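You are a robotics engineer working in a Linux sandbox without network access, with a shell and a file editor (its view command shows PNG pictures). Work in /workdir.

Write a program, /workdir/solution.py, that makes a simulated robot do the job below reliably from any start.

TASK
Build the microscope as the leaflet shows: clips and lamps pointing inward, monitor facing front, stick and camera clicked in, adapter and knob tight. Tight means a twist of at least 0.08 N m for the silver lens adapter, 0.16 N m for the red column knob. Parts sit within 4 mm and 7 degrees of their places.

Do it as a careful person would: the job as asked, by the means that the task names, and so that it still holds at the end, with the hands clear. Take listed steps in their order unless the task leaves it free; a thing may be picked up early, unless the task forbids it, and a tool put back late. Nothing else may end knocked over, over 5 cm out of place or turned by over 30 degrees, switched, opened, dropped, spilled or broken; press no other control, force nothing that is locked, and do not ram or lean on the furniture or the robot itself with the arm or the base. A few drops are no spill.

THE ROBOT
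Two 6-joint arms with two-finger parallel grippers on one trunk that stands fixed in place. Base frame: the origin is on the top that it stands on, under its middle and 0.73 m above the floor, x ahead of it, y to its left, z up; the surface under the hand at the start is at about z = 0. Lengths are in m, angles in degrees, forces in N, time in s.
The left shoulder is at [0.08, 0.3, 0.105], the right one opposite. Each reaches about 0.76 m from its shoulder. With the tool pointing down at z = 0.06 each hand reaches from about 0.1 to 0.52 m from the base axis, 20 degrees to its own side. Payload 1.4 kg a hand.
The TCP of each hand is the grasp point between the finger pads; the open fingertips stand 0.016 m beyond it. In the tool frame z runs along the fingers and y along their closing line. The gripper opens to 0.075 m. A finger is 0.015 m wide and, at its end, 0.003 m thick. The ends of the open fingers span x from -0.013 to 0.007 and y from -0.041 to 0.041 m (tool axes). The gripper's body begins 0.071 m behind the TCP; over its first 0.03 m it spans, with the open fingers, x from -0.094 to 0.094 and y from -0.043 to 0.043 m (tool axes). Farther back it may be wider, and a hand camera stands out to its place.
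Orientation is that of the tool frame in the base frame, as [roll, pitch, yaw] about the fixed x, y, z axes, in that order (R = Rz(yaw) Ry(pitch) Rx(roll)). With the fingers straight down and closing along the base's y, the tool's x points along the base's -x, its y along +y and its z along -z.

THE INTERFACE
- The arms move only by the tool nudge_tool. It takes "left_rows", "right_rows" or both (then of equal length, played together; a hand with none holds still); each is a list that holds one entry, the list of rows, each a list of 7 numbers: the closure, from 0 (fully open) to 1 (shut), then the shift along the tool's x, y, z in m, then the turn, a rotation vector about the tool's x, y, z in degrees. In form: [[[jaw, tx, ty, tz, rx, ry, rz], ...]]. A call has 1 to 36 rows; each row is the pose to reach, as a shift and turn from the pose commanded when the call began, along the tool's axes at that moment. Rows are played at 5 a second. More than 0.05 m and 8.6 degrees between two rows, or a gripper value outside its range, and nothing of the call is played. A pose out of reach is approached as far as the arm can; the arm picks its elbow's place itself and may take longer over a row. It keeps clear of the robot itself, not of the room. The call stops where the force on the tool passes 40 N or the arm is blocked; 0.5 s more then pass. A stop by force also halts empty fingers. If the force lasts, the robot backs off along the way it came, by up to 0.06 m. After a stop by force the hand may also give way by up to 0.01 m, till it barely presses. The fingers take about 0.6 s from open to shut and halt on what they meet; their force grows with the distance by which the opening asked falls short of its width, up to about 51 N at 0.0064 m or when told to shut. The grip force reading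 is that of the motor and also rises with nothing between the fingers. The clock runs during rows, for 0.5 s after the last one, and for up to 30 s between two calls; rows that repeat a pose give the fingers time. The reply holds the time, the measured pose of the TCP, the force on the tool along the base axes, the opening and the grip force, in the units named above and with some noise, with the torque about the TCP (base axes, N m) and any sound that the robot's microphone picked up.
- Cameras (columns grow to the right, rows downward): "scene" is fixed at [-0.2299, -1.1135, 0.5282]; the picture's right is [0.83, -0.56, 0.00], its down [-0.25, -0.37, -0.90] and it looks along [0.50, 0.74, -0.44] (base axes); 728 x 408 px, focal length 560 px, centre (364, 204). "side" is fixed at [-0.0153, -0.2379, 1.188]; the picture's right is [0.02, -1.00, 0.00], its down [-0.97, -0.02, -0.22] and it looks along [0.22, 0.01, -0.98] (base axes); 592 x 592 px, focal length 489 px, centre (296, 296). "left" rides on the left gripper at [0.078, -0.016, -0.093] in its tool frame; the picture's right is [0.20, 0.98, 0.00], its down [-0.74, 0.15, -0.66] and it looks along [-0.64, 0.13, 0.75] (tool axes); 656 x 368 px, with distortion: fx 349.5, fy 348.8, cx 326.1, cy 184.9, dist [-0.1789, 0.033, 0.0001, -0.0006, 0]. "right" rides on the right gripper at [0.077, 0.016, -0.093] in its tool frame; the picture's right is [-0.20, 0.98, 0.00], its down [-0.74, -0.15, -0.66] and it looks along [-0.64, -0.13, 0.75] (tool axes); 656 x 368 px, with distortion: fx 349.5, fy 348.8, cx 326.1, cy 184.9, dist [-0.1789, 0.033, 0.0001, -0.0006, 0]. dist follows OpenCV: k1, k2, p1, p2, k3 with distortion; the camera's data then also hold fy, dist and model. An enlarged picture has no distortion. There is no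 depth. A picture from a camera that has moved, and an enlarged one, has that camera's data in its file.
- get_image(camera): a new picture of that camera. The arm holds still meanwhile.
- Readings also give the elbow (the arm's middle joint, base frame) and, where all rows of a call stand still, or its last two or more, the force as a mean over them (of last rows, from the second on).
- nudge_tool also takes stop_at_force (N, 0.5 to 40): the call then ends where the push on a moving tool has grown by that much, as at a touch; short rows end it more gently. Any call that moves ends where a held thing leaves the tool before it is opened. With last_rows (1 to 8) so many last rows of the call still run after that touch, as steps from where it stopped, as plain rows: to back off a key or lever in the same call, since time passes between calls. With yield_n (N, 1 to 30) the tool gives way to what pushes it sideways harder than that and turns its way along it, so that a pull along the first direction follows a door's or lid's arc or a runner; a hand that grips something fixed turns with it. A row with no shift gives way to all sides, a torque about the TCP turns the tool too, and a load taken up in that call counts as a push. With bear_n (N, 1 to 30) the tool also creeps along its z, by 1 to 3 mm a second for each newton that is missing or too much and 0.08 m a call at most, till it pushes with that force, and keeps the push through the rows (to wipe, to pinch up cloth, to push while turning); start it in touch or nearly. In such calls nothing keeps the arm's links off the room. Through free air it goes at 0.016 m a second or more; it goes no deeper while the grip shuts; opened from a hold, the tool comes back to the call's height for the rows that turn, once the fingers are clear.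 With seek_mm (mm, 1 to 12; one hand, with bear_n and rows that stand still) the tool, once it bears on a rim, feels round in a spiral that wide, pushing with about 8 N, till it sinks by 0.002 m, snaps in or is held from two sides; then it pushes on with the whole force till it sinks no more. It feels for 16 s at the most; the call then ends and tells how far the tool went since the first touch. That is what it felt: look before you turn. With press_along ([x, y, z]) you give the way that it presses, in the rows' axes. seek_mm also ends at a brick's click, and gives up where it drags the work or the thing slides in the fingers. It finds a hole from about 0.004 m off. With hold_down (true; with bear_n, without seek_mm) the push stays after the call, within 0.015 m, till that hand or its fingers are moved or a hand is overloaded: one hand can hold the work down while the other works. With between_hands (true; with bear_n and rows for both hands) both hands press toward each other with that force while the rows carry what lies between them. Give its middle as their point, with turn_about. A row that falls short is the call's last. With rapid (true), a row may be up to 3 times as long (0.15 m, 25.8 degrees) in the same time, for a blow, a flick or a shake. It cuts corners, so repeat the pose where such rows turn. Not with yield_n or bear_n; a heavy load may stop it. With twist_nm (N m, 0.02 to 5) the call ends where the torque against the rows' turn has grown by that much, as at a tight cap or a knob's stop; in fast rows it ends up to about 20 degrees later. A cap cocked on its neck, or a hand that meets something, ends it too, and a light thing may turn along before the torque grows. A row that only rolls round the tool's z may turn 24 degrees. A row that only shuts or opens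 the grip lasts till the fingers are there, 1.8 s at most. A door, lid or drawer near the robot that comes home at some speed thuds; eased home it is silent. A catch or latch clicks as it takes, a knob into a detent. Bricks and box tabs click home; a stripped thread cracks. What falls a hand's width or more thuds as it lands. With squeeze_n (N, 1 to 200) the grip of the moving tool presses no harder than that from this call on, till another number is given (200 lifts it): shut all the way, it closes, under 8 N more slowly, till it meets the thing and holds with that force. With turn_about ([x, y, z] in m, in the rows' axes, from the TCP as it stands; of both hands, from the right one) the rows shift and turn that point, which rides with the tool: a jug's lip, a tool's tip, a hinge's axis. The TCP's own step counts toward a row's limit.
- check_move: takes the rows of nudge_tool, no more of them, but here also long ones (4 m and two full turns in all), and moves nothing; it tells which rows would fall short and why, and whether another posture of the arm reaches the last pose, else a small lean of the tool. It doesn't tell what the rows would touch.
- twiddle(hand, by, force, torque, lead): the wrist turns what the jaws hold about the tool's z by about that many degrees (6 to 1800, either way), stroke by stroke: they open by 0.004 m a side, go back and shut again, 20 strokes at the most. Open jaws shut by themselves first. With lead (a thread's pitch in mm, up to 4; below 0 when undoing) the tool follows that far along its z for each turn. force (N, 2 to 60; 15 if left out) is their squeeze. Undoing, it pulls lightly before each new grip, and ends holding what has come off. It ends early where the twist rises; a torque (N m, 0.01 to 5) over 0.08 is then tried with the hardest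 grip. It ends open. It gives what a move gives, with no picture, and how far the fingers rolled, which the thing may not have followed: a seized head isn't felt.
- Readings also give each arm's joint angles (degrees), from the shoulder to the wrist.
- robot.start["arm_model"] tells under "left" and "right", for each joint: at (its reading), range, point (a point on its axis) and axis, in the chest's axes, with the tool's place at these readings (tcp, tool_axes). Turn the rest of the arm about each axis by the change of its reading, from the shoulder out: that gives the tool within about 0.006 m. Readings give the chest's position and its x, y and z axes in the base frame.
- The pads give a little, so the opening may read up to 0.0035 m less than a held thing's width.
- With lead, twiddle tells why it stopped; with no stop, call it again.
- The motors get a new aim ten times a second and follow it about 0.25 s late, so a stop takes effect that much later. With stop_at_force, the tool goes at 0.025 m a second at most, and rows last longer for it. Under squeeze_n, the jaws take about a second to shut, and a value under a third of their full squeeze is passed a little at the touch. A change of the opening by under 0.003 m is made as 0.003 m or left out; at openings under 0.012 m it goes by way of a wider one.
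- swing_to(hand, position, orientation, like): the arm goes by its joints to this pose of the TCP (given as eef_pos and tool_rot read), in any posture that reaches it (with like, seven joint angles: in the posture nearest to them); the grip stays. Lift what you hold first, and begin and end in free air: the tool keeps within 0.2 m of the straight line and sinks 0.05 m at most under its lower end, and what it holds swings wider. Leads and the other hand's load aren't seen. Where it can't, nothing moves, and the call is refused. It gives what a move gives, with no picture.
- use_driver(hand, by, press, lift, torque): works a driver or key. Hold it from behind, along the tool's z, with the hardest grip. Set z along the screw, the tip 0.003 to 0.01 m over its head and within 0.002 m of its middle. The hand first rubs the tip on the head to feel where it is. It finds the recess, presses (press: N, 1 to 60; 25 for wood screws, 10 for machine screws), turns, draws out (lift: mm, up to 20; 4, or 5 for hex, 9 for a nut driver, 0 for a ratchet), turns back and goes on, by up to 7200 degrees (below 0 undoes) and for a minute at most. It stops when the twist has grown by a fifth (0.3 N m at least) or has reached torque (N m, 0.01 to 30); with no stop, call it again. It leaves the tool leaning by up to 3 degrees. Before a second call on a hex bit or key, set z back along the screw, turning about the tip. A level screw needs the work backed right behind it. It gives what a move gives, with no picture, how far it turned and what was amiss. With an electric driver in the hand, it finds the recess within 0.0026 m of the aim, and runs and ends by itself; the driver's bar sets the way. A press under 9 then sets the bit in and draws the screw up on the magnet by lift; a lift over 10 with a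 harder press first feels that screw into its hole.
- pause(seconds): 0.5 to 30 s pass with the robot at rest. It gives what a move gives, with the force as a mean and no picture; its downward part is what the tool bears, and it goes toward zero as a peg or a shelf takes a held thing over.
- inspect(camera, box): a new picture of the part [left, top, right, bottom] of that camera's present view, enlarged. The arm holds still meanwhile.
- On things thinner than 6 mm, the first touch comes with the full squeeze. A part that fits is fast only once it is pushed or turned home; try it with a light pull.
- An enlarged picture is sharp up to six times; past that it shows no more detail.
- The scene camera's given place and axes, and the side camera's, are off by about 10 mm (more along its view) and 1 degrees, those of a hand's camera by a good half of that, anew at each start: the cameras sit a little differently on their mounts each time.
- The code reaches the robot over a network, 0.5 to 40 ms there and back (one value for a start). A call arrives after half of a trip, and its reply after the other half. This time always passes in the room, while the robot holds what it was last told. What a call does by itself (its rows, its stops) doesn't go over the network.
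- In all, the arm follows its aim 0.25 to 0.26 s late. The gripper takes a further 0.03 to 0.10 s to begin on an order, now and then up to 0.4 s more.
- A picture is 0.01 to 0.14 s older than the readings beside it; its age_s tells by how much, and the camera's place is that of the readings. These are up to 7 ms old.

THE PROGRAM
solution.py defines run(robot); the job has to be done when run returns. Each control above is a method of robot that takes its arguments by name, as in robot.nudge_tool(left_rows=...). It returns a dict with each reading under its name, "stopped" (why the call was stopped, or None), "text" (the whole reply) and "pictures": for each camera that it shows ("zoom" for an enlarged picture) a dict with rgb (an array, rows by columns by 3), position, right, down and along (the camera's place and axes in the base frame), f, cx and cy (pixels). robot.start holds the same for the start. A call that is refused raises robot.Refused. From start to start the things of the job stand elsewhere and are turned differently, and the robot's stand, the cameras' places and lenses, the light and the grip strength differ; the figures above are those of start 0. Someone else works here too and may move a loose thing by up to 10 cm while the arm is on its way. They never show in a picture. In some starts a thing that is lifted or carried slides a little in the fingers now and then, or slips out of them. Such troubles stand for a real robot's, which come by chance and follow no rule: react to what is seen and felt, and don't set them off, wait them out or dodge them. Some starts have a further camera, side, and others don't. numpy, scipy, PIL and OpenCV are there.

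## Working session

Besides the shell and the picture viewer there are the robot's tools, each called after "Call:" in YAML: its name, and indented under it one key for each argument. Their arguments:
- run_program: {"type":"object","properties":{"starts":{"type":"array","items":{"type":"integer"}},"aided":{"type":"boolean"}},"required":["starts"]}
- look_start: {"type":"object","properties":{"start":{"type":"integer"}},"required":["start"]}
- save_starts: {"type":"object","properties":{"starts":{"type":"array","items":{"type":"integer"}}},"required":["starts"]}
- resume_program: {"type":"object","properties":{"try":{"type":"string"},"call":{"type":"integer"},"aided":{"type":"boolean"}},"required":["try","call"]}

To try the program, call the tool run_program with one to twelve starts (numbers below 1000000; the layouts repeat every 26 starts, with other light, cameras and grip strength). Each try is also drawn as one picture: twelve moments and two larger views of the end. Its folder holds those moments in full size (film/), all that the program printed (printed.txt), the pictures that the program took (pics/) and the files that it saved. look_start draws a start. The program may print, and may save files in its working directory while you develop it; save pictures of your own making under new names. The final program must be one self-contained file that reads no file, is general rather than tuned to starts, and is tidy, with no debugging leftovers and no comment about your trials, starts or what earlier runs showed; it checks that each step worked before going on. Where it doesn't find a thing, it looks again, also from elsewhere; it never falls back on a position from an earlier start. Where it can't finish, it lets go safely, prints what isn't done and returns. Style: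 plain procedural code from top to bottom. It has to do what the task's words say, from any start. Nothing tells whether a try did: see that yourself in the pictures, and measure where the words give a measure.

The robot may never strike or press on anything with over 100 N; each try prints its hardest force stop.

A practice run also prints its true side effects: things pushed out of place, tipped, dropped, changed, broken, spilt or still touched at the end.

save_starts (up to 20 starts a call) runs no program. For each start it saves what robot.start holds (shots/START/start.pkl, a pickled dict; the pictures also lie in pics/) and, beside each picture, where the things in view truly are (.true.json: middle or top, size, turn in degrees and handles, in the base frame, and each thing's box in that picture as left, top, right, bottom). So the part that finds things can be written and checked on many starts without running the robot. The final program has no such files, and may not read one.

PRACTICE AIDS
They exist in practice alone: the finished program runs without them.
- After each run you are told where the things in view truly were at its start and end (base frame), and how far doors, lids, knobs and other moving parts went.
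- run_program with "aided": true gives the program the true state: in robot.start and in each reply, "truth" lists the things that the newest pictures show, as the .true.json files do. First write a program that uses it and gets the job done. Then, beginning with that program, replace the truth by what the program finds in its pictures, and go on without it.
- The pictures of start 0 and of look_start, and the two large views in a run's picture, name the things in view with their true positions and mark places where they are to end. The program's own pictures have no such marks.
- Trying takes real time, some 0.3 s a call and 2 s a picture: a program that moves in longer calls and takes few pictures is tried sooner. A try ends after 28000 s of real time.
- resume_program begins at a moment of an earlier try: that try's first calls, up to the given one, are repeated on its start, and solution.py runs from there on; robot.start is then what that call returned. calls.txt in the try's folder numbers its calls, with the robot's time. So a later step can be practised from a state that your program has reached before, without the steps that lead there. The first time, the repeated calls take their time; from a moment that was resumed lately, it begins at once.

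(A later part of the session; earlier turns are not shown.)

```bash
cd /workdir; cat src/80_plan.py src/95_build.py
```

```text
# ---------------------------------------------------------------------------------------------------
# Choosing grasps that lead from where a part lies to where it goes
# ---------------------------------------------------------------------------------------------------

PAD = MM * np.array([-2, 0, 7])                                   # the spot of the fingers that pinches
TIPS = MM * np.array([(5.7, 0, 15.7), (-7.5, 0, 15.7)])
BACK = pose(np.outer([0, -0.017, -0.035], UP))                    # the way in and out along the fingers
WIDER = 16                                                        # opening beyond a part's width, to come round it
LOOSER = 10                                                       # the same, to leave it
OPENINGS = (WIDER, LOOSER, 7)
EXTRA_MOVE = 0.45                                                 # cost of handing a part over or putting it down


def above_floor(T, floor=0, opening=0):
    """Tool poses raised as far as the fingertips need."""
    lowest = apply(T, TIPS)[..., 2].min(-1) - np.abs(T[..., 2, 1]) * opening * MM / 2
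    return raised(T, np.maximum(0, floor + 2 * MM - lowest))


def hand_balls(hand, width, grip):
    """Centres and radii of the balls round an open hand on its way in to a grip."""
    balls = arm_balls(hand, width + WIDER)
    balls = balls[balls[:, 0] == 6]
    return apply(grip @ BACK[::2], balls[:, 1:4]).reshape(-1, 3), np.tile(balls[:, 4], 2)


@lru_cache(None)
def grips_for(kind, hand, fallen=False):
    """The ways to hold a part: tool poses in its frame, the widths pinched and a cost for being second best."""
    found, tilts = [], range(-180, 180, 6) if fallen else range(-102, 103, 6)
    pinches = [(np.eye(4), *pinch) for pinch in PARTS[kind].pinches]
    pinches += [(ACROSS, *pinch) for pinch in PARTS[kind].edgewise if fallen]
    for side, cost, width, points, azimuths in pinches:
        for point, azimuth, tilt in product(points, azimuths, tilts):
            grip = at(*point) @ side @ at(yaw=azimuth - 90) @ pose(turn=(0, tilt * DEG, 0)) @ FINGERS_DOWN @ pose(-PAD)
            grip = above_floor(grip)
            centres, radii = hand_balls(hand, width, grip)
            gap = (distances(centres, SHAPES[kind].solids) - radii).min()
            if gap > 2.5 * MM:
                found.append((grip, width, cost + 0.001 * abs(tilt) + 0.05 * (tilt > 0) + 0.3 * (gap < 4 * MM)))
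    poses, widths, costs = map(np.array, zip(*found))
    return Record(poses=poses, widths=widths, costs=costs)


def strain_of(ease):
    return np.where(ease > 0.1, 1.5 * (1 - np.minimum(ease, 1)) ** 2, np.inf)


def strain(arm, tools, openings, places, lift, lean=0):
    """How hard it is to come in to tool poses and lift from them: 0 with room to spare, infinite if it cannot be done.

    On its way in the tool may lean a little to spare a joint, and on its way up by lean degrees."""
    shares = np.array([0.3, 0.6, 1])
    ease = np.where(joint_room(arm, joints_for(arm, tools)) > 0, 1.0, -1)
    tools, openings, near = tools[ease > 0, None], np.broadcast_to(openings, ease.shape)[ease > 0], ease > 0
    joints = joints_for(arm, np.concatenate([tools @ BACK, raised(tools, lift * shares)], 1))
    room = joint_room(arm, joints) / DEG + np.r_[0, 3, 6, lean * shares]
    each = np.where(swing_is_safe(joints), room / 8, -1).min(1)
    for opening in np.unique(openings):
        some = (each > 0.1) & (openings == opening)
        if some.any():
            each[some] = np.minimum(each[some], clearance(arm, joints[some], opening, places, enough=5 * MM).min(1) / (5 * MM))
    ease[near] = each
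    return strain_of(ease)


def skewed(grips, twist, lean):
    """Grips that come in turned about the vertical and leaning sideways; a light part turns with the closing fingers."""
    pinch = apply(grips, [PAD])[..., 0, :]
    return pose(pinch) @ at(yaw=twist) @ pose(turn=lean * DEG * np.cross(grips[..., :3, 1], UP)) @ pose(-pinch) @ grips


def strain_on_table(arm, rests, grips, places, twist=0, lean=0, floor=0):
    plain, openings = rests[:, None] @ grips.poses, grips.widths + WIDER + abs(twist)
    slant, tools = np.abs(plain[..., 2, 1]), above_floor(skewed(plain, twist, lean), floor, openings)
    tools[(slant > 0.25) & (tools[..., 2, 3] > plain[..., 2, 3] + 2 * MM)] = np.nan
    return strain(arm, tools, openings, places, 0.03, 5) + abs(twist) / 20 + abs(lean) / 10 + slant / 2


def strain_at_goal(arm, goals, grips, widths, step, places):
    """The strain at each of the goals' turns, counting the stroke of a screwed part on from there."""
    tools = goals[:, None] @ grips
    each = strain(arm, tools, widths + LOOSER, places, step.depth + 4 * MM)
    joints = joints_for(arm, tools[np.isfinite(each)])
    pushing = own_clearance(arm, joints + lean_for(arm, joints, goals[0, :3, 3], -step.push * UP), 0)
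    each[np.isfinite(each)] += np.clip(0.4 - pushing / 0.015, 0, 1)
    return np.max([np.roll(each, turn, 0) for turn in range(1 + step.stroke // 15)], 0)


def has_room(name, poses, places, margin):
    """At which poses a part keeps a margin to all else but the table."""
    S = shape_of(name)
    skin = apply(poses, np.vstack([S.corners[::2], S.inside[::2]])).reshape(-1, 3)
    gaps = [distances(apply(inv(T), skin), shape_of(other).solids) for other, T in places.items() if other != "table"]
    return np.min(gaps, 0).reshape(len(poses), -1).min(1) > margin


def by_passing(job, name, grips, costs, places):
    """For each hand and grip, the least cost of going on by handing the part over in the air, and how that is done."""
    spots = job.rng.uniform((0.26, -0.15, 0.12), (0.42, 0.15, 0.24), (600, 3))
    leans = job.rng.normal(size=spots.shape) * job.rng.choice((0.25, 0.7, 1.3), (len(spots), 1), p=(0.4, 0.4, 0.2))
    meetings = pose(spots, leans) @ YAWS[job.rng.integers(len(YAWS), size=len(spots))]
    meetings, found = meetings[has_room(name, meetings, places, 0.03)][:320], {}
    for giver, taker in permutations(job.arms.values()):
        give, take, after = grips[giver.hand], grips[taker.hand], costs[taker.hand]
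        best, moves = found[giver.hand] = np.full(len(give.poses), np.inf), np.full(len(give.poses), None)
        giving = np.full((len(meetings), len(best)), np.nan)
        hands = [hand_balls(giver.hand, width, grip) for width, grip in zip(give.widths, give.poses)]
        chosen = [j for j in np.argsort(after + job.rng.uniform(0, 0.1, len(after)))[:16] if np.isfinite(after[j])]
        for j, turn in product(chosen, symmetries(name)[::max(1, len(symmetries(name)) // 4)]):
            grip, width = turn @ take.poses[j], take.widths[j]
            receiving = strain(taker, meetings @ grip, width + WIDER, places, 0.02)
            new = (receiving < 0.3) & np.isnan(giving[:, 0])
            giving[new] = strain(giver, meetings[new, None] @ give.poses, give.widths + WIDER, places, 0.02)
            both = np.nan_to_num(giving, nan=np.inf, posinf=np.inf) + receiving[:, None] + after[j] + EXTRA_MOVE
            centres, radii = hand_balls(taker.hand, width, grip)
            for i in np.flatnonzero(both.min(0) < np.minimum(best, costs[giver.hand])):
                gap = (cdist(hands[i][0], centres) - hands[i][1][:, None] - radii).min()
                cost = both[:, i].min() + strain_of(gap / (10 * MM))
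                if cost < best[i]:
                    best[i] = cost
                    moves[i] = Record(taker=taker, grip=grip, width=width, place=meetings[both[:, i].argmin()])
    return found


def resting_places(job, name, places):
    """Up to ten spots where a part can stand, each as its poses at all yaws and which of them are free."""
    if kind_of(name) in PEGS:
        return [(places["holder"] @ CONTENTS["holder"][name] @ YAWS, np.arange(0, 360, 15) % PEGS[kind_of(name)] == 0)]
    spots = [job.places[name][:3, 3] * (1, 1, 0), *job.rng.uniform((0.18, -0.65, 0), (0.45, 0.6, 0), (150, 3))]
    options = ((pose(spot) @ YAWS, has_room(name, pose(spot) @ YAWS, places, 0.025)) for spot in spots)
    return list(islice((option for option in options if option[1].mean() > 0.25), 10))


def by_resting(job, name, grips, costs, places, later):
    """The same for putting the part down, to be taken anew when things stand at their later places."""
    found = {hand: (np.full(len(g.poses), np.inf), np.full(len(g.poses), None)) for hand, g in grips.items()}
    alike = len(symmetries(name))
    for rests, free in resting_places(job, name, places):
        retaking = {hand: strain_on_table(job.arms[hand], rests, g, later) for hand, g in grips.items()}
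        after = np.min([(retaking[hand] + costs[hand] + g.costs / 5).min(1) for hand, g in grips.items()], 0)
        after = np.where(free, np.tile(after.reshape(alike, -1).min(0), alike), np.inf)
        for hand, (best, moves) in found.items():
            putting = retaking[hand] if later is places else strain_on_table(job.arms[hand], rests, grips[hand], places)
            total = putting + after[:, None] + EXTRA_MOVE
            for i in np.flatnonzero(total.min(0) < best):
                best[i], moves[i] = total[:, i].min(), Record(taker=None, place=rests[total[:, i].argmin()])
    return found


def arm_holding(job, name):
    return next((arm for arm in job.arms.values() if arm.load and arm.load.name == name), None)


def strain_to_take(job, name, grips, places, skews=((0, 0),)):
    """For each hand the cost of each grip on a lying part, by skew, by the part's turn and by grip."""
    rests, others = places[name] @ symmetries(name), {other: T for other, T in places.items() if other != name}
    floor = floor_under(name, places[name])
    return {hand: np.array([strain_on_table(job.arms[hand], rests, g, others, *skew, floor) for skew in skews]) + g.costs / 5
            for hand, g in grips.items()}


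def skews_for(job, name, grips):
    """The twists and leans worth trying on a part: none while a plain grip does well, or where it stands on a peg."""
    if holder_round(job, name) and kind_of(name) in PEGS:
        return [(0, 0)]
    awkward = min(costs.min() for costs in strain_to_take(job, name, grips, job.places).values()) > 1
    twists = (0, 7, -7, 14, -14, 21, -21) if name == "monitor" or (awkward and PARTS[kind_of(name)].turn) else (0,)
    return list(product(twists, (0, 7, -7, 14, -14) if awkward else (0,)))


def plan_moves(job, name, step, later=None):
    """How to take a part so that it can go into its seat, and what to do with it first where no one grasp does well.

    Given the places that things will have later, the plan is to put the part down where it will be easy to take."""
    places = {other: T for other, T in job.places.items() if other != name}
    then = {other: T for other, T in later.items() if other != name} if later else places
    arm, turns = arm_holding(job, name), symmetries(name)
    grips = {hand: grips_for(kind_of(name), hand, not arm and has_fallen(job, name)) for hand in job.arms}
    skews = [(0, 0)] if arm else skews_for(job, name, grips)
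    if arm:
        g = grips[arm.hand]
        grips[arm.hand] = Record(poses=np.r_[[arm.load.grip], g.poses], widths=np.r_[arm.load.width, g.widths],
                                 costs=np.r_[0, g.costs])
        taking = {arm.hand: np.r_[0, g.costs + np.inf][None, None]}
    else:
        taking = {hand: each + job.rng.uniform(0, 0.1 * job.failures, each.shape)
                  for hand, each in strain_to_take(job, name, grips, job.places, skews).items()}
    goals = then[step.parent] @ step.seat @ turns
    costs = {hand: strain_at_goal(job.arms[hand], goals, g.poses, g.widths, step, then).min(0) + g.costs
             for hand, g in grips.items()}
    moves = {hand: np.full(len(g.poses), None) for hand, g in grips.items()}
    for count in range(1, 5):
        least = min((taking[hand] + costs[hand]).min() for hand in taking)
        if not later and least < 0.2 + EXTRA_MOVE * (1 if count < 3 else 2.6):
            break
        found = by_passing(job, name, grips, costs, then) if count % 2 else by_resting(job, name, grips, costs, places, then)
        for hand, (new, how) in found.items():
            better = (new < costs[hand]) | bool(later and count == 2)
            costs[hand], moves[hand] = np.where(better, new, costs[hand]), np.where(better, how, moves[hand])
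        if later and count == 2:
            break
    hand = min(taking, key=lambda hand: (taking[hand] + costs[hand]).min())
    total = taking[hand] + costs[hand]
    skew, turn, i = np.unravel_index(total.argmin(), total.shape)
    return Record(cost=total.min(), arm=job.arms[hand], name=name, place=job.places[name] @ turns[turn], move=moves[hand][i],
                  grip=grips[hand].poses[i], width=grips[hand].widths[i], skew=skews[skew])


def waiting(job, step, done=None):
    """The parts that could serve for a step."""
    return [name for name in job.places if kind_of(name) == step.kind and name not in (job.done if done is None else done)]


def places_after(job, count):
    """Where things will be once so many steps are done."""
    places, done = dict(job.places), list(job.done)
    for step in LEAFLET[len(done):count]:
        done.append(waiting(job, step, done)[0])
        places[done[-1]] = places[step.parent] @ step.seat
    return places


def shut_in(job):
    """The parts of later steps that the next step would make much harder to take, each with the number of its step."""
    now = len(job.done)
    for number, step in enumerate(LEAFLET):
        if step.kind != LEAFLET[now].kind and number > now and len(waiting(job, step)) == 1:
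            name, = waiting(job, step)
            grips = {hand: grips_for(step.kind, hand) for hand in job.arms}

            def least(count):
                return min(costs.min() for costs in strain_to_take(job, name, grips, places_after(job, count)).values())

            if least(number) > 0.3 and min(least(number), least(now + 1)) > least(now) + 0.25:
                yield name, number
# ---------------------------------------------------------------------------------------------------
# The build
# ---------------------------------------------------------------------------------------------------

def stand_at(arm, rest):
    """Puts the held part down on the table or, if it has a peg, back into its holder."""
    job, name = arm.job, arm.load.name
    make_room(arm)
    if kind_of(name) not in PEGS:
        return put_down(arm, rest)
    seat = inv(job.places["holder"]) @ rest
    insert(arm, step(kind_of(name), "holder", seat, -shape_of(name).corners[:, 2].min() / MM), seat)
    job.contents["holder"][name] = seat


def lay_down(arm):
    """Puts the held part down at the spot that the arm reaches best."""
    places, load = obstacles(arm), arm.load
    rests = np.array([rest for rests, free in resting_places(arm.job, load.name, places) for rest in rests[free]])
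    costs = strain_on_table(arm, rests, Record(poses=load.grip[None], widths=np.array([load.width])), places)[:, 0]
    if np.isinf(costs.min()):
        raise Trouble(f"there is no place to put the {load.name} down")
    stand_at(arm, rests[costs.argmin()])


def carry_out(plan):
    if np.isinf(plan.cost):
        raise Trouble(f"no grasp leads the {plan.name} to its seat")
    if not plan.arm.load:
        take(plan)
    if plan.move and plan.move.taker:
        hand_over(plan.arm, plan.move)
    elif plan.move:
        stand_at(plan.arm, plan.move.place)


def loads(job):
    return [arm.load.name for arm in job.arms.values() if arm.load]


def fetch(job, step):
    """Gets a part for a step into a hand that can put it in. Gives that arm."""
    for _ in range(5):
        plan = min((plan_moves(job, name, step) for name in loads(job) or waiting(job, step)), key=lambda plan: plan.cost)
        grip = plan.grip
        carry_out(plan)
        if not plan.move and np.array_equal(plan.arm.load.grip, grip):
            return plan.arm
    raise Trouble(f"no grasp leads the {step.kind} to its seat")


def install(job, step):
    """Does one step of the leaflet, after moving aside the parts that it would shut in."""
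    for name, number in [] if loads(job) else list(shut_in(job)):
        plan = plan_moves(job, name, LEAFLET[number], places_after(job, number))
        if np.isfinite(plan.cost):
            carry_out(plan)
    arm = fetch(job, step)
    load, seats = arm.load, step.seat @ symmetries(step.kind)
    costs = strain_at_goal(arm, job.places[step.parent] @ seats, load.grip[None], np.array([load.width]), step, obstacles(arm))
    insert(arm, step, seats[costs[:, 0].argmin()])
    job.done.append(load.name)


def free_hands(job):
    """After a trouble, notes what the hands have lost and draws the empty ones back."""
    for arm in job.arms.values():
        if arm.load and not holds(arm, arm.load.width):
            job.places[arm.load.name] = held_pose(arm)
            job.missing.append(arm.load.name)
            arm.load, width = None, arm.load.width
            set_jaw(arm, width + LOOSER)
        if not arm.load and room_at(arm, arm.joints) < 0.01:
            set_jaw(arm, max(arm.jaw, arm.opening + LOOSER))
            play(arm, straight_line(arm, backed(tool(arm), 0.04)))


def persist(job, step):
    """Tries a step until it is done, each time finding first whatever has gone missing."""
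    for attempt in range(8):
        try:
            job.failures = attempt
            if attempt:
                free_hands(job)
            for arm in job.arms.values():
                if arm.load and (kind_of(arm.load.name) != step.kind or attempt % 3 == 2):
                    lay_down(arm)
            while job.missing:
                find_again(job, job.missing[0])
                del job.missing[0]
            return install(job, step)
        except (Trouble, job.robot.Refused) as trouble:
            print(f"Fitting the {step.kind}: {trouble}.")
    raise Trouble(f"the {step.kind} could not be fitted")


def straighten_clips(job, tolerance):
    """Sees to it that the clips, which turn freely on their pins, point inward within some degrees."""
    for name, step in zip(job.done, LEAFLET):
        for _ in range(8 if step.kind == "clip" else 0):
            try:
                goal = job.places["base"] @ step.seat
                turn = clip_turn(job, name, goal)
                job.places[name] = goal @ at(yaw=turn)
                if abs(turn) < tolerance:
                    break
                turn_clip(job, name, goal @ at(yaw=turn - np.clip(turn, -60, 60)))
            except (Trouble, job.robot.Refused) as trouble:
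                print(f"Straightening the {name}: {trouble}.")
                free_hands(job)


def withdraw(job):
    """Puts down what the hands hold and takes them out of the way."""
    for arm in job.arms.values():
        try:
            free_hands(job)
            if arm.load:
                lay_down(arm)
            park(arm)
        except (Trouble, job.robot.Refused) as trouble:
            print(f"The {arm.hand} arm stays where it is: {trouble}.")


def run(robot):
    job = begin(robot)
    try:
        for arm in job.arms.values():
            rise(arm)
        for arm in job.arms.values():
            make_room(arm)
            find_mount(arm)
        find_base(job)
        survey(job)
        for step in LEAFLET:
            persist(job, step)
            if step in CLIP_CHECKS:
                straighten_clips(job, CLIP_CHECKS[step])
        print("The microscope is built.")
    except (Trouble, robot.Refused) as trouble:
        print(f"Stopped: {trouble}. Not fitted: {', '.join(step.kind for step in LEAFLET[len(job.done):])}.")
    withdraw(job)
```

```bash
cd /workdir; cat src/90_hands.py
```

```text
# ---------------------------------------------------------------------------------------------------
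# Taking parts, passing them on and letting them go
# ---------------------------------------------------------------------------------------------------

SEEN = 0.27                                                       # share of its edges by which a thing counts as seen


def doubt(arm, guess, shift, turn):
    """Covariance of a pose from its own deviations along the base's axes and from those of the camera."""
    return spread(shift, turn, level_frame(guess)) + spread(1.5, 0.35, inv(guess) @ camera_pose(arm, arm.joints))


def sight(arm, name, guess, *covers):
    """The pose of a thing in a new picture, or None. Each wider covariance has to give a clearly better fit."""
    corners = apply(guess, shape_of(name).corners)
    pic, best, best_score = photograph(arm, np.vstack([corners + 8 * MM, corners - 8 * MM])), None, SEEN / 1.2
    for cover in covers:
        T, score, _ = measure(pic, name, guess, cover)
        if score > 1.2 * best_score:
            best, best_score = T, score
        if best_score > 0.75:
            break
    return best


def tongue_turn(arm, name, guess):
    """By how many degrees a clip is turned from a pose, going by a new picture; None if that does not tell."""
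    pic = photograph(arm, apply(guess @ YAWS, [(0.032, 0, 0), (0.01, 0, 0.016)]).reshape(-1, 3))
    seen = find_tongue(pic, name, measure(pic, name, guess, doubt(arm, guess, 0.7, 0.3))[0])
    return None if seen is None else yaw_of(inv(guess) @ seen)


def backed(T, distance):
    return T @ pose(-distance * UP)


def held_pose(arm):
    return tool(arm) @ arm.load.pose


def holds(arm, width):
    """Whether the shut fingers are as far apart as a part of this width would keep them."""
    return width - 4.5 < arm.opening < width + 2


def come_in(arm, name, place, grip, opening, skew=(0, 0)):
    """Brings the open hand round a part, looking at it on the way."""
    in_air, standing = arm_holding(arm.job, name), holder_round(arm.job, name)
    shift, turn = (3, 3, 1), (0.3, 0.3, 0.7 if standing else 3)
    if has_fallen(arm.job, name) and name not in arm.job.done:
        shift, turn = (3, 3, 2.5), 1 if in_air else 2.5

    def aim(back):
        return backed(above_floor(skewed(place @ grip, *skew), 0 if in_air else floor_under(name, place), opening), back)

    set_jaw(arm, opening)
    joints = joints_for(arm, np.array([aim(back) for back in (0.1, 0.07, 0.035)]))
    usable = joint_room(arm, joints) > 0
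    usable[usable] = room_at(arm, joints[usable]) > 4 * MM
    travel(arm, joints[0 if usable.all() else 1 if usable[1:].all() else 2])
    for back in (0.035, 0):
        place = sight(arm, name, place, doubt(arm, place, shift, turn))
        if place is None:
            raise Trouble(f"the {name} is not where it was")
        glide(arm, aim(back), within=None if back else 1.2)


def close_on(arm, name, grip, width):
    set_jaw(arm, 0)
    if not holds(arm, width):
        raise Trouble(f"the {name} is not between the fingers")
    spin = tongue_turn(arm, name, tool(arm) @ inv(grip)) if kind_of(name) == "clip" else None
    grip = at(yaw=-spin) @ grip if spin else grip
    arm.load = Record(name=name, grip=grip, width=width, pose=inv(grip))
    see_load(arm)


def see_load(arm):
    """Finds how the part sits in the fingers, where it can only slide along their faces. Tells whether it shows."""
    load = arm.load
    if not holds(arm, load.width):
        raise Trouble(f"the {load.name} slipped out")
    guess = from_vector(to_vector(load.pose @ load.grip) * (1, 0, 1, 0, 1, 0)) @ inv(load.grip)
    covers = [spread((slide, 0.4, slide), (0.4, turn, 0.4), inv(guess) @ pose(PAD)) for slide, turn in ((2.5, 3), (5, 12))]
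    seen = sight(arm, load.name, tool(arm) @ guess, *covers)
    if seen is not None:
        load.pose = inv(tool(arm)) @ seen
    slid = to_vector(pose(-PAD) @ load.pose @ load.grip @ pose(PAD))
    if np.linalg.norm(slid[:3]) > 4 * MM or np.linalg.norm(slid[3:]) > 5 * DEG:
        load.grip = inv(from_vector(to_vector(load.pose @ load.grip) * (1, 0, 1, 0, 1, 0)) @ inv(load.grip))
    arm.job.places[load.name] = held_pose(arm)
    return seen is not None


def let_go(arm):
    """Opens the fingers as wide as there is room for, and draws them back."""
    width, start, arm.load = arm.load.width, tool(arm), None
    way = joints_for(arm, start @ BACK)
    room = [clearance(arm, way, width + extra, obstacles(arm), enough=3.5 * MM).min() for extra in OPENINGS]
    set_jaw(arm, width + OPENINGS[np.argmax(np.array(room) > max(room) - 0.5 * MM)])
    glide(arm, backed(start, 0.035))


def turned_about(T, point, yaws):
    """A pose turned about the vertical through a point, by each of some angles in degrees."""
    return pose(point, np.multiply.outer(yaws, DEG * UP)) @ pose(-point) @ T


def draw_out(arm, holder):
    """Works the held part out of a holder. If the holder comes along, both are put back."""
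    job, name, start, count = arm.job, arm.load.name, tool(arm), np.arange(1, 13)
    seat, rest = job.contents[holder].pop(name), job.places[holder]
    way = raised(turned_about(start, held_pose(arm)[:3, 3], 3 * np.sin(count * np.pi / 2)), 1.5 * MM * count)
    play_freely(arm, [joints for joints in joints_for(arm, way) if joint_room(arm, joints) > 0] or [arm.joints])
    glide(arm, raised(start, 0.03), step=0.005)
    pic = photograph(arm, apply(rest, 1.1 * SHAPES[holder].corners))
    _, resting, _ = measure(pic, holder, rest, doubt(arm, rest, (3, 3, 0.5), (0.3, 0.3, 3)))
    _, hanging, _ = measure(pic, holder, held_pose(arm) @ inv(seat), spread(2.5, (7, 3, 3), seat))
    if hanging < 1.5 * max(resting, SEEN):
        return
    glide(arm, start, step=0.005)
    if (tool(arm) - start)[2, 3] > 4 * MM:
        return glide(arm, raised(start, 0.03), step=0.005)
    press(arm, 0)
    let_go(arm)
    job.contents[holder][name] = seat
    job.missing.append(name)
    raise Trouble(f"the {holder} comes along with the {name}")


def take(plan):
    """Picks a part up. Until it is in the hand it counts as missing."""
    arm, name, job = plan.arm, plan.name, plan.arm.job
    make_room(arm)
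    job.missing.append(name)
    come_in(arm, name, plan.place, plan.grip, plan.width + WIDER + abs(plan.skew[0]), plan.skew)
    close_on(arm, name, plan.grip, plan.width)
    job.missing.remove(name)
    if holder_round(job, name):
        draw_out(arm, holder_round(job, name))
    else:
        glide(arm, raised(tool(arm), 0.03), step=0.005)
    see_load(arm)


def carry(arm, place):
    travel(arm, joints_for(arm, place @ inv(arm.load.pose)))


def hand_over(giver, move):
    name = giver.load.name
    make_room(giver)
    carry(giver, move.place)
    see_load(giver)
    come_in(move.taker, name, held_pose(giver), move.grip, move.width + WIDER)
    close_on(move.taker, name, move.grip, move.width)
    let_go(giver)
    see_load(move.taker)
    park(giver)


def press(arm, force):
    """Pushes the held part straight down with a force; with none, the arm relaxes where it is."""
    lean = lean_for(arm, arm.joints, held_pose(arm)[:3, 3], -force * UP)
    play(arm, [arm.joints] * 4, np.linspace(arm.aim - arm.read, lean, 5)[1:])


def put_down(arm, rest):
    """Stands the held part on the table."""
    carry(arm, raised(rest, 0.03))
    see_load(arm)
    glide(arm, raised(rest, 3 * MM) @ inv(arm.load.pose))
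    for force in (3, 3, 0):
        press(arm, force)
    arm.job.places[arm.load.name] = rest
    let_go(arm)


# ---------------------------------------------------------------------------------------------------
# Putting parts in
# ---------------------------------------------------------------------------------------------------

def see_parent(arm, parent):
    guess = arm.job.places[parent]
    shift, turn = {"base": (0.5, 0.1), "holder": ((3, 3, 0.5), (0.3, 0.3, 2))}.get(parent, (0.5, (0.7, 0.7, 1.3)))
    return sight(arm, parent, guess, doubt(arm, guess, shift, turn))


def see_on_parent(arm, name, parent, *deviations):
    """The pose of a part in the frame of the thing that takes it, as seen from where the arm is, or None."""
    under, places = see_parent(arm, parent), arm.job.places
    if under is None:
        return None
    guess = under @ inv(places[parent]) @ places[name]
    seen = sight(arm, name, guess, *[spread(shift, turn, level_frame(guess)) for shift, turn in deviations])
    return None if seen is None else inv(under) @ seen


def goal_seen_by_other(arm, parent, seat):
    """The seat's pose as the other hand's camera finds it beside the held part, or None."""
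    helper, name = other_arm(arm), arm.load.name
    arm.job.places[name] = held_pose(arm)
    joints, share = clear_view(helper, (name, parent))
    if share < 0.1:
        return None
    travel(helper, joints)
    seen = see_on_parent(helper, name, parent, (2, 1))
    park(helper)
    return None if seen is None else held_pose(arm) @ inv(seen) @ seat


def height_over(arm, goal):
    return (inv(goal) @ held_pose(arm))[2, 3]


def line_up(arm, step, seat, helped):
    """Holds the part just over its seat, correcting by sight. Gives the seat's pose."""
    for _ in range(4):
        see_load(arm)
        parent = see_parent(arm, step.parent)
        goal = (arm.job.places[step.parent] if parent is None else parent) @ seat
        over = raised(goal, step.depth + 3 * MM)
        if np.linalg.norm(to_vector(inv(over) @ held_pose(arm)) * [1, 1, 0.5, 0.06, 0.06, 0.06]) < 2.5 * MM:
            break
        glide(arm, over @ inv(arm.load.pose), within=1.2)
    better = goal_seen_by_other(arm, step.parent, seat) if helped or (parent is None and step.parent != "base") else None
    if better is None:
        return goal
    glide(arm, raised(better, step.depth + 3 * MM) @ inv(arm.load.pose), within=1.2)
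    return better


def wipe(arm, goal, reach, push):
    """Wipes the part to and fro over its seat under a light push, each time in another direction, so that it drops in."""
    count = np.arange(1, 19)
    angles = arm.job.rng.uniform(0, np.pi) + count * np.pi / len(count)
    ways = np.sin(count * np.pi / 3)[:, None] * np.c_[np.cos(angles), np.sin(angles), 0 * angles]
    places = raised(goal, height_over(arm, goal)) @ pose(reach * ways, np.outer(np.sin(1.3 * count), DEG * UP))
    path = joints_for(arm, places @ inv(arm.load.pose))
    if np.isfinite(path).all():
        play(arm, path, lean_for(arm, path, places[0, :3, 3], 1.2 * ways - push * UP))


def move_to_height(arm, goal, height):
    """Moves the part straight up or down to a height over its seat, unless it meets something."""
    play(arm, straight_line(arm, raised(tool(arm), height - height_over(arm, goal)), 0.004), stop_at_force=12)


def engage(arm, step, goal, leeway):
    """Feels for the seat with the part's end. Tells whether it has dropped in."""
    play(arm, straight_line(arm, raised(goal, step.depth - 2 * MM) @ inv(arm.load.pose), 0.002))
    middle = goal
    for reach in (2, 2.7, 3.4):
        wipe(arm, middle, reach * MM, 2.5)
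        middle = pose((goal - held_pose(arm))[:3, 3] * (0.5, 0.5, 0)) @ middle
        press(arm, 6)
        if height_over(arm, goal) < step.depth - step.free + leeway:
            return True
        press(arm, 1)
    return False


def slide_home(arm, step, goal):
    """Lowers the part until it rests on its seat, working it free where it sticks. Tells whether it got there."""
    for attempt in range(4):
        move_to_height(arm, goal, -1.5 * MM)
        press(arm, 4)
        if height_over(arm, goal) < min(0.3 * step.depth, (2 + attempt) * MM):
            return True
        wipe(arm, goal, 1.5 * MM, 4)
    return False


def click_in(arm, snaps):
    """Pushes harder and harder until one more snap is heard, unless the part skids away. Tells whether it snapped in."""
    start = tool(arm)
    for force in range(10, 35, 4):
        if arm.job.snaps > snaps or np.linalg.norm((tool(arm) - start)[:2, 3]) > (2 + 0.3 * force) * MM:
            break
        press(arm, force)
    return arm.job.snaps > snaps


def stroke_range(arm, joints_at):
    """The widest stretch of turns, round the present one, that the arm has room for."""
    yaws = np.arange(-75, 76, 5)
    joints = joints_at(yaws)
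    good = joint_room(arm, joints) > 3 * DEG
    good[good] = clearance(arm, joints[good], arm.load.width + LOOSER, obstacles(arm)) > 3 * MM
    blocked = np.r_[-80, yaws[~good], 80]
    return blocked[blocked > 0].min() - 5, blocked[blocked < 0].max() + 5


def twist_of(reply, arm, axis):
    """The clockwise twist that the hand puts on a part."""
    lever = (tool(arm) - axis)[:3, 3]
    return (reply[arm.hand + "_wrist_torque"] + np.cross(lever, reply[arm.hand + "_contact_force"])) @ axis[:3, 2]


def screw(arm, step, goal):
    """Runs a part down its thread stroke by stroke. Tells whether the twist has grown by as much as is wanted."""
    (whole, wanted), load = step.thread, arm.load
    start, yaw, turned, running, ending = (inv(goal) @ held_pose(arm))[:3, 3], 0, 0, [], []

    def joints_at(yaws):
        place = start * (1, 1, max(0, 1 - turned / whole))
        return joints_for(arm, goal @ pose(place, np.outer(yaws, DEG * UP)) @ inv(load.pose))

    def grip_anew():
        """Takes the part at the start of a stroke, high enough for the fingers to stay off what is under it."""
        for higher in (2, 4, 6):
            press(arm, 0)
            set_jaw(arm, load.width + LOOSER)
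            load.pose = inv(raised(load.grip, higher * MM))
            play(arm, joints_at(np.linspace(yaw if higher == 2 else first, first, 15)))
            set_jaw(arm, 0)
            if holds(arm, load.width - 1):
                return
        raise Trouble(f"the {load.name} is not between the fingers")

    first, last = stroke_range(arm, joints_at)
    while turned < whole + 900 and first - last >= 15:
        if yaw <= last:
            grip_anew()
            yaw = first
        late = turned > whole - 300 or (turned > whole / 2 and running[-1] > np.median(running) + wanted)
        by = min(yaw - last, 8 if late else 40)
        path = joints_at(np.linspace(yaw, yaw - by, 2 + by // 5)[1:])
        reply = play(arm, path, lean_for(arm, path, goal[:3, 3], -UP * (step.push if late else 3)))
        yaw, turned = yaw - by, turned + by
        (ending if late else running).append(twist_of(reply, arm, goal))
        if len(ending) >= 3 and np.mean(ending[-3:]) > np.median(running) + wanted:
            return True
    return False


def gap_to_seat(arm, name, step, seat):
    """How far a part is from its seat (1 at 3 mm or 5 degrees), seen from here or from a clearer view; None if not seen."""
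    job, gaps = arm.job, []
    for looker in (None, arm, other_arm(arm), arm):
        if looker:
            make_room(looker)
            joints, share = clear_view(looker, (name, step.parent))
            if share < 0.1:
                continue
            travel(looker, joints)
        seen = see_on_parent(looker or arm, name, step.parent, (1, 1), ((2, 2, 6), (2, 2, 6)))
        if seen is not None:
            off = to_vector(inv(seat) @ seen) * [1, 1, 1, 1, 1, PARTS[step.kind].turn and step.kind != "clip"]
            gaps.append(max(np.linalg.norm(off[:3]) / (3 * MM), np.linalg.norm(off[3:]) / (5 * DEG)))
            if gaps[-1] < 1 or len(gaps) == 2:
                break
    return min(gaps, default=None)


def insert(arm, step, seat):
    """Puts the held part into a seat, lets go of it and checks that it sits well."""
    job, load = arm.job, arm.load
    make_room(arm)
    carry(arm, raised(job.places[step.parent] @ seat, step.depth + 5 * MM))
    snaps = job.snaps
    for attempt in range(6):
        goal = line_up(arm, step, seat, attempt > 1)
        home = engage(arm, step, goal, 0.3 * MM * attempt) and (
            screw(arm, step, goal) if step.thread else click_in(arm, snaps) if step.clicks else slide_home(arm, step, goal))
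        press(arm, 0)
        if home:
            job.places[load.name] = job.places[step.parent] @ seat @ step.sag
            let_go(arm)
            gap = gap_to_seat(arm, load.name, step, seat @ step.sag)
            if gap is None:
                job.missing.append(load.name)
                raise Trouble(f"the {load.name} is not seen in its seat")
            if gap < 1 and (job.snaps > snaps or not step.clicks):
                return
            make_room(arm)
            come_in(arm, load.name, job.places[load.name], load.grip, load.width + LOOSER)
            close_on(arm, load.name, load.grip, load.width)
        move_to_height(arm, goal, step.depth + 5 * MM)
    raise Trouble(f"the {load.name} does not go in")


def clip_turn(job, name, goal):
    """How far a clip is turned on its pin, in degrees."""
    for arm in sorted(job.arms.values(), key=lambda arm: np.linalg.norm((tool(arm) - goal)[:3, 3])) * 2:
        make_room(arm)
        joints, share = clear_view(arm, (name,))
        if share > 0.3:
            travel(arm, joints)
            turn = tongue_turn(arm, name, goal)
            if turn is not None:
                return turn
    raise Trouble("its tongue is not seen")


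def turn_clip(job, name, goal):
    """Takes a clip by the top of its hub, in the grip that has the most room, and turns it to a goal."""
    place, width = job.places[name], PARTS["clip"].pinches[0][1]
    around, tilt, lean = DEG * job.rng.uniform((0, -100, -12), (360, 100, 12), (8000, 3)).T
    grips = (pose(12 * MM * UP, np.outer(around, UP)) @ pose(turn=np.outer(lean, (1, 0, 0)))
             @ pose(turn=np.outer(tilt, (0, 1, 0))) @ FINGERS_DOWN @ pose(-PAD))
    opening, others = width + OPENINGS[-1], {other: T for other, T in job.places.items() if other != name}
    grips = above_floor(grips, 0, opening)
    costs = {arm: strain(arm, np.array([place, goal])[:, None] @ grips, opening, others, 0).max(0) + np.abs(lean)
             for arm in job.arms.values()}
    arm = min(costs, key=lambda arm: costs[arm].min())
    if np.isinf(costs[arm].min()):
        raise Trouble("there is no room to take it")
    make_room(arm)
    grip = grips[costs[arm].argmin()]
    come_in(arm, name, place, grip, opening)
    close_on(arm, name, grip, width)
    try:
        glide(arm, turned_about(tool(arm), held_pose(arm)[:3, 3], yaw_of(inv(held_pose(arm)) @ goal)), step=0.004)
        press(arm, 0)
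    finally:
        job.places[name] = goal
        let_go(arm)
```

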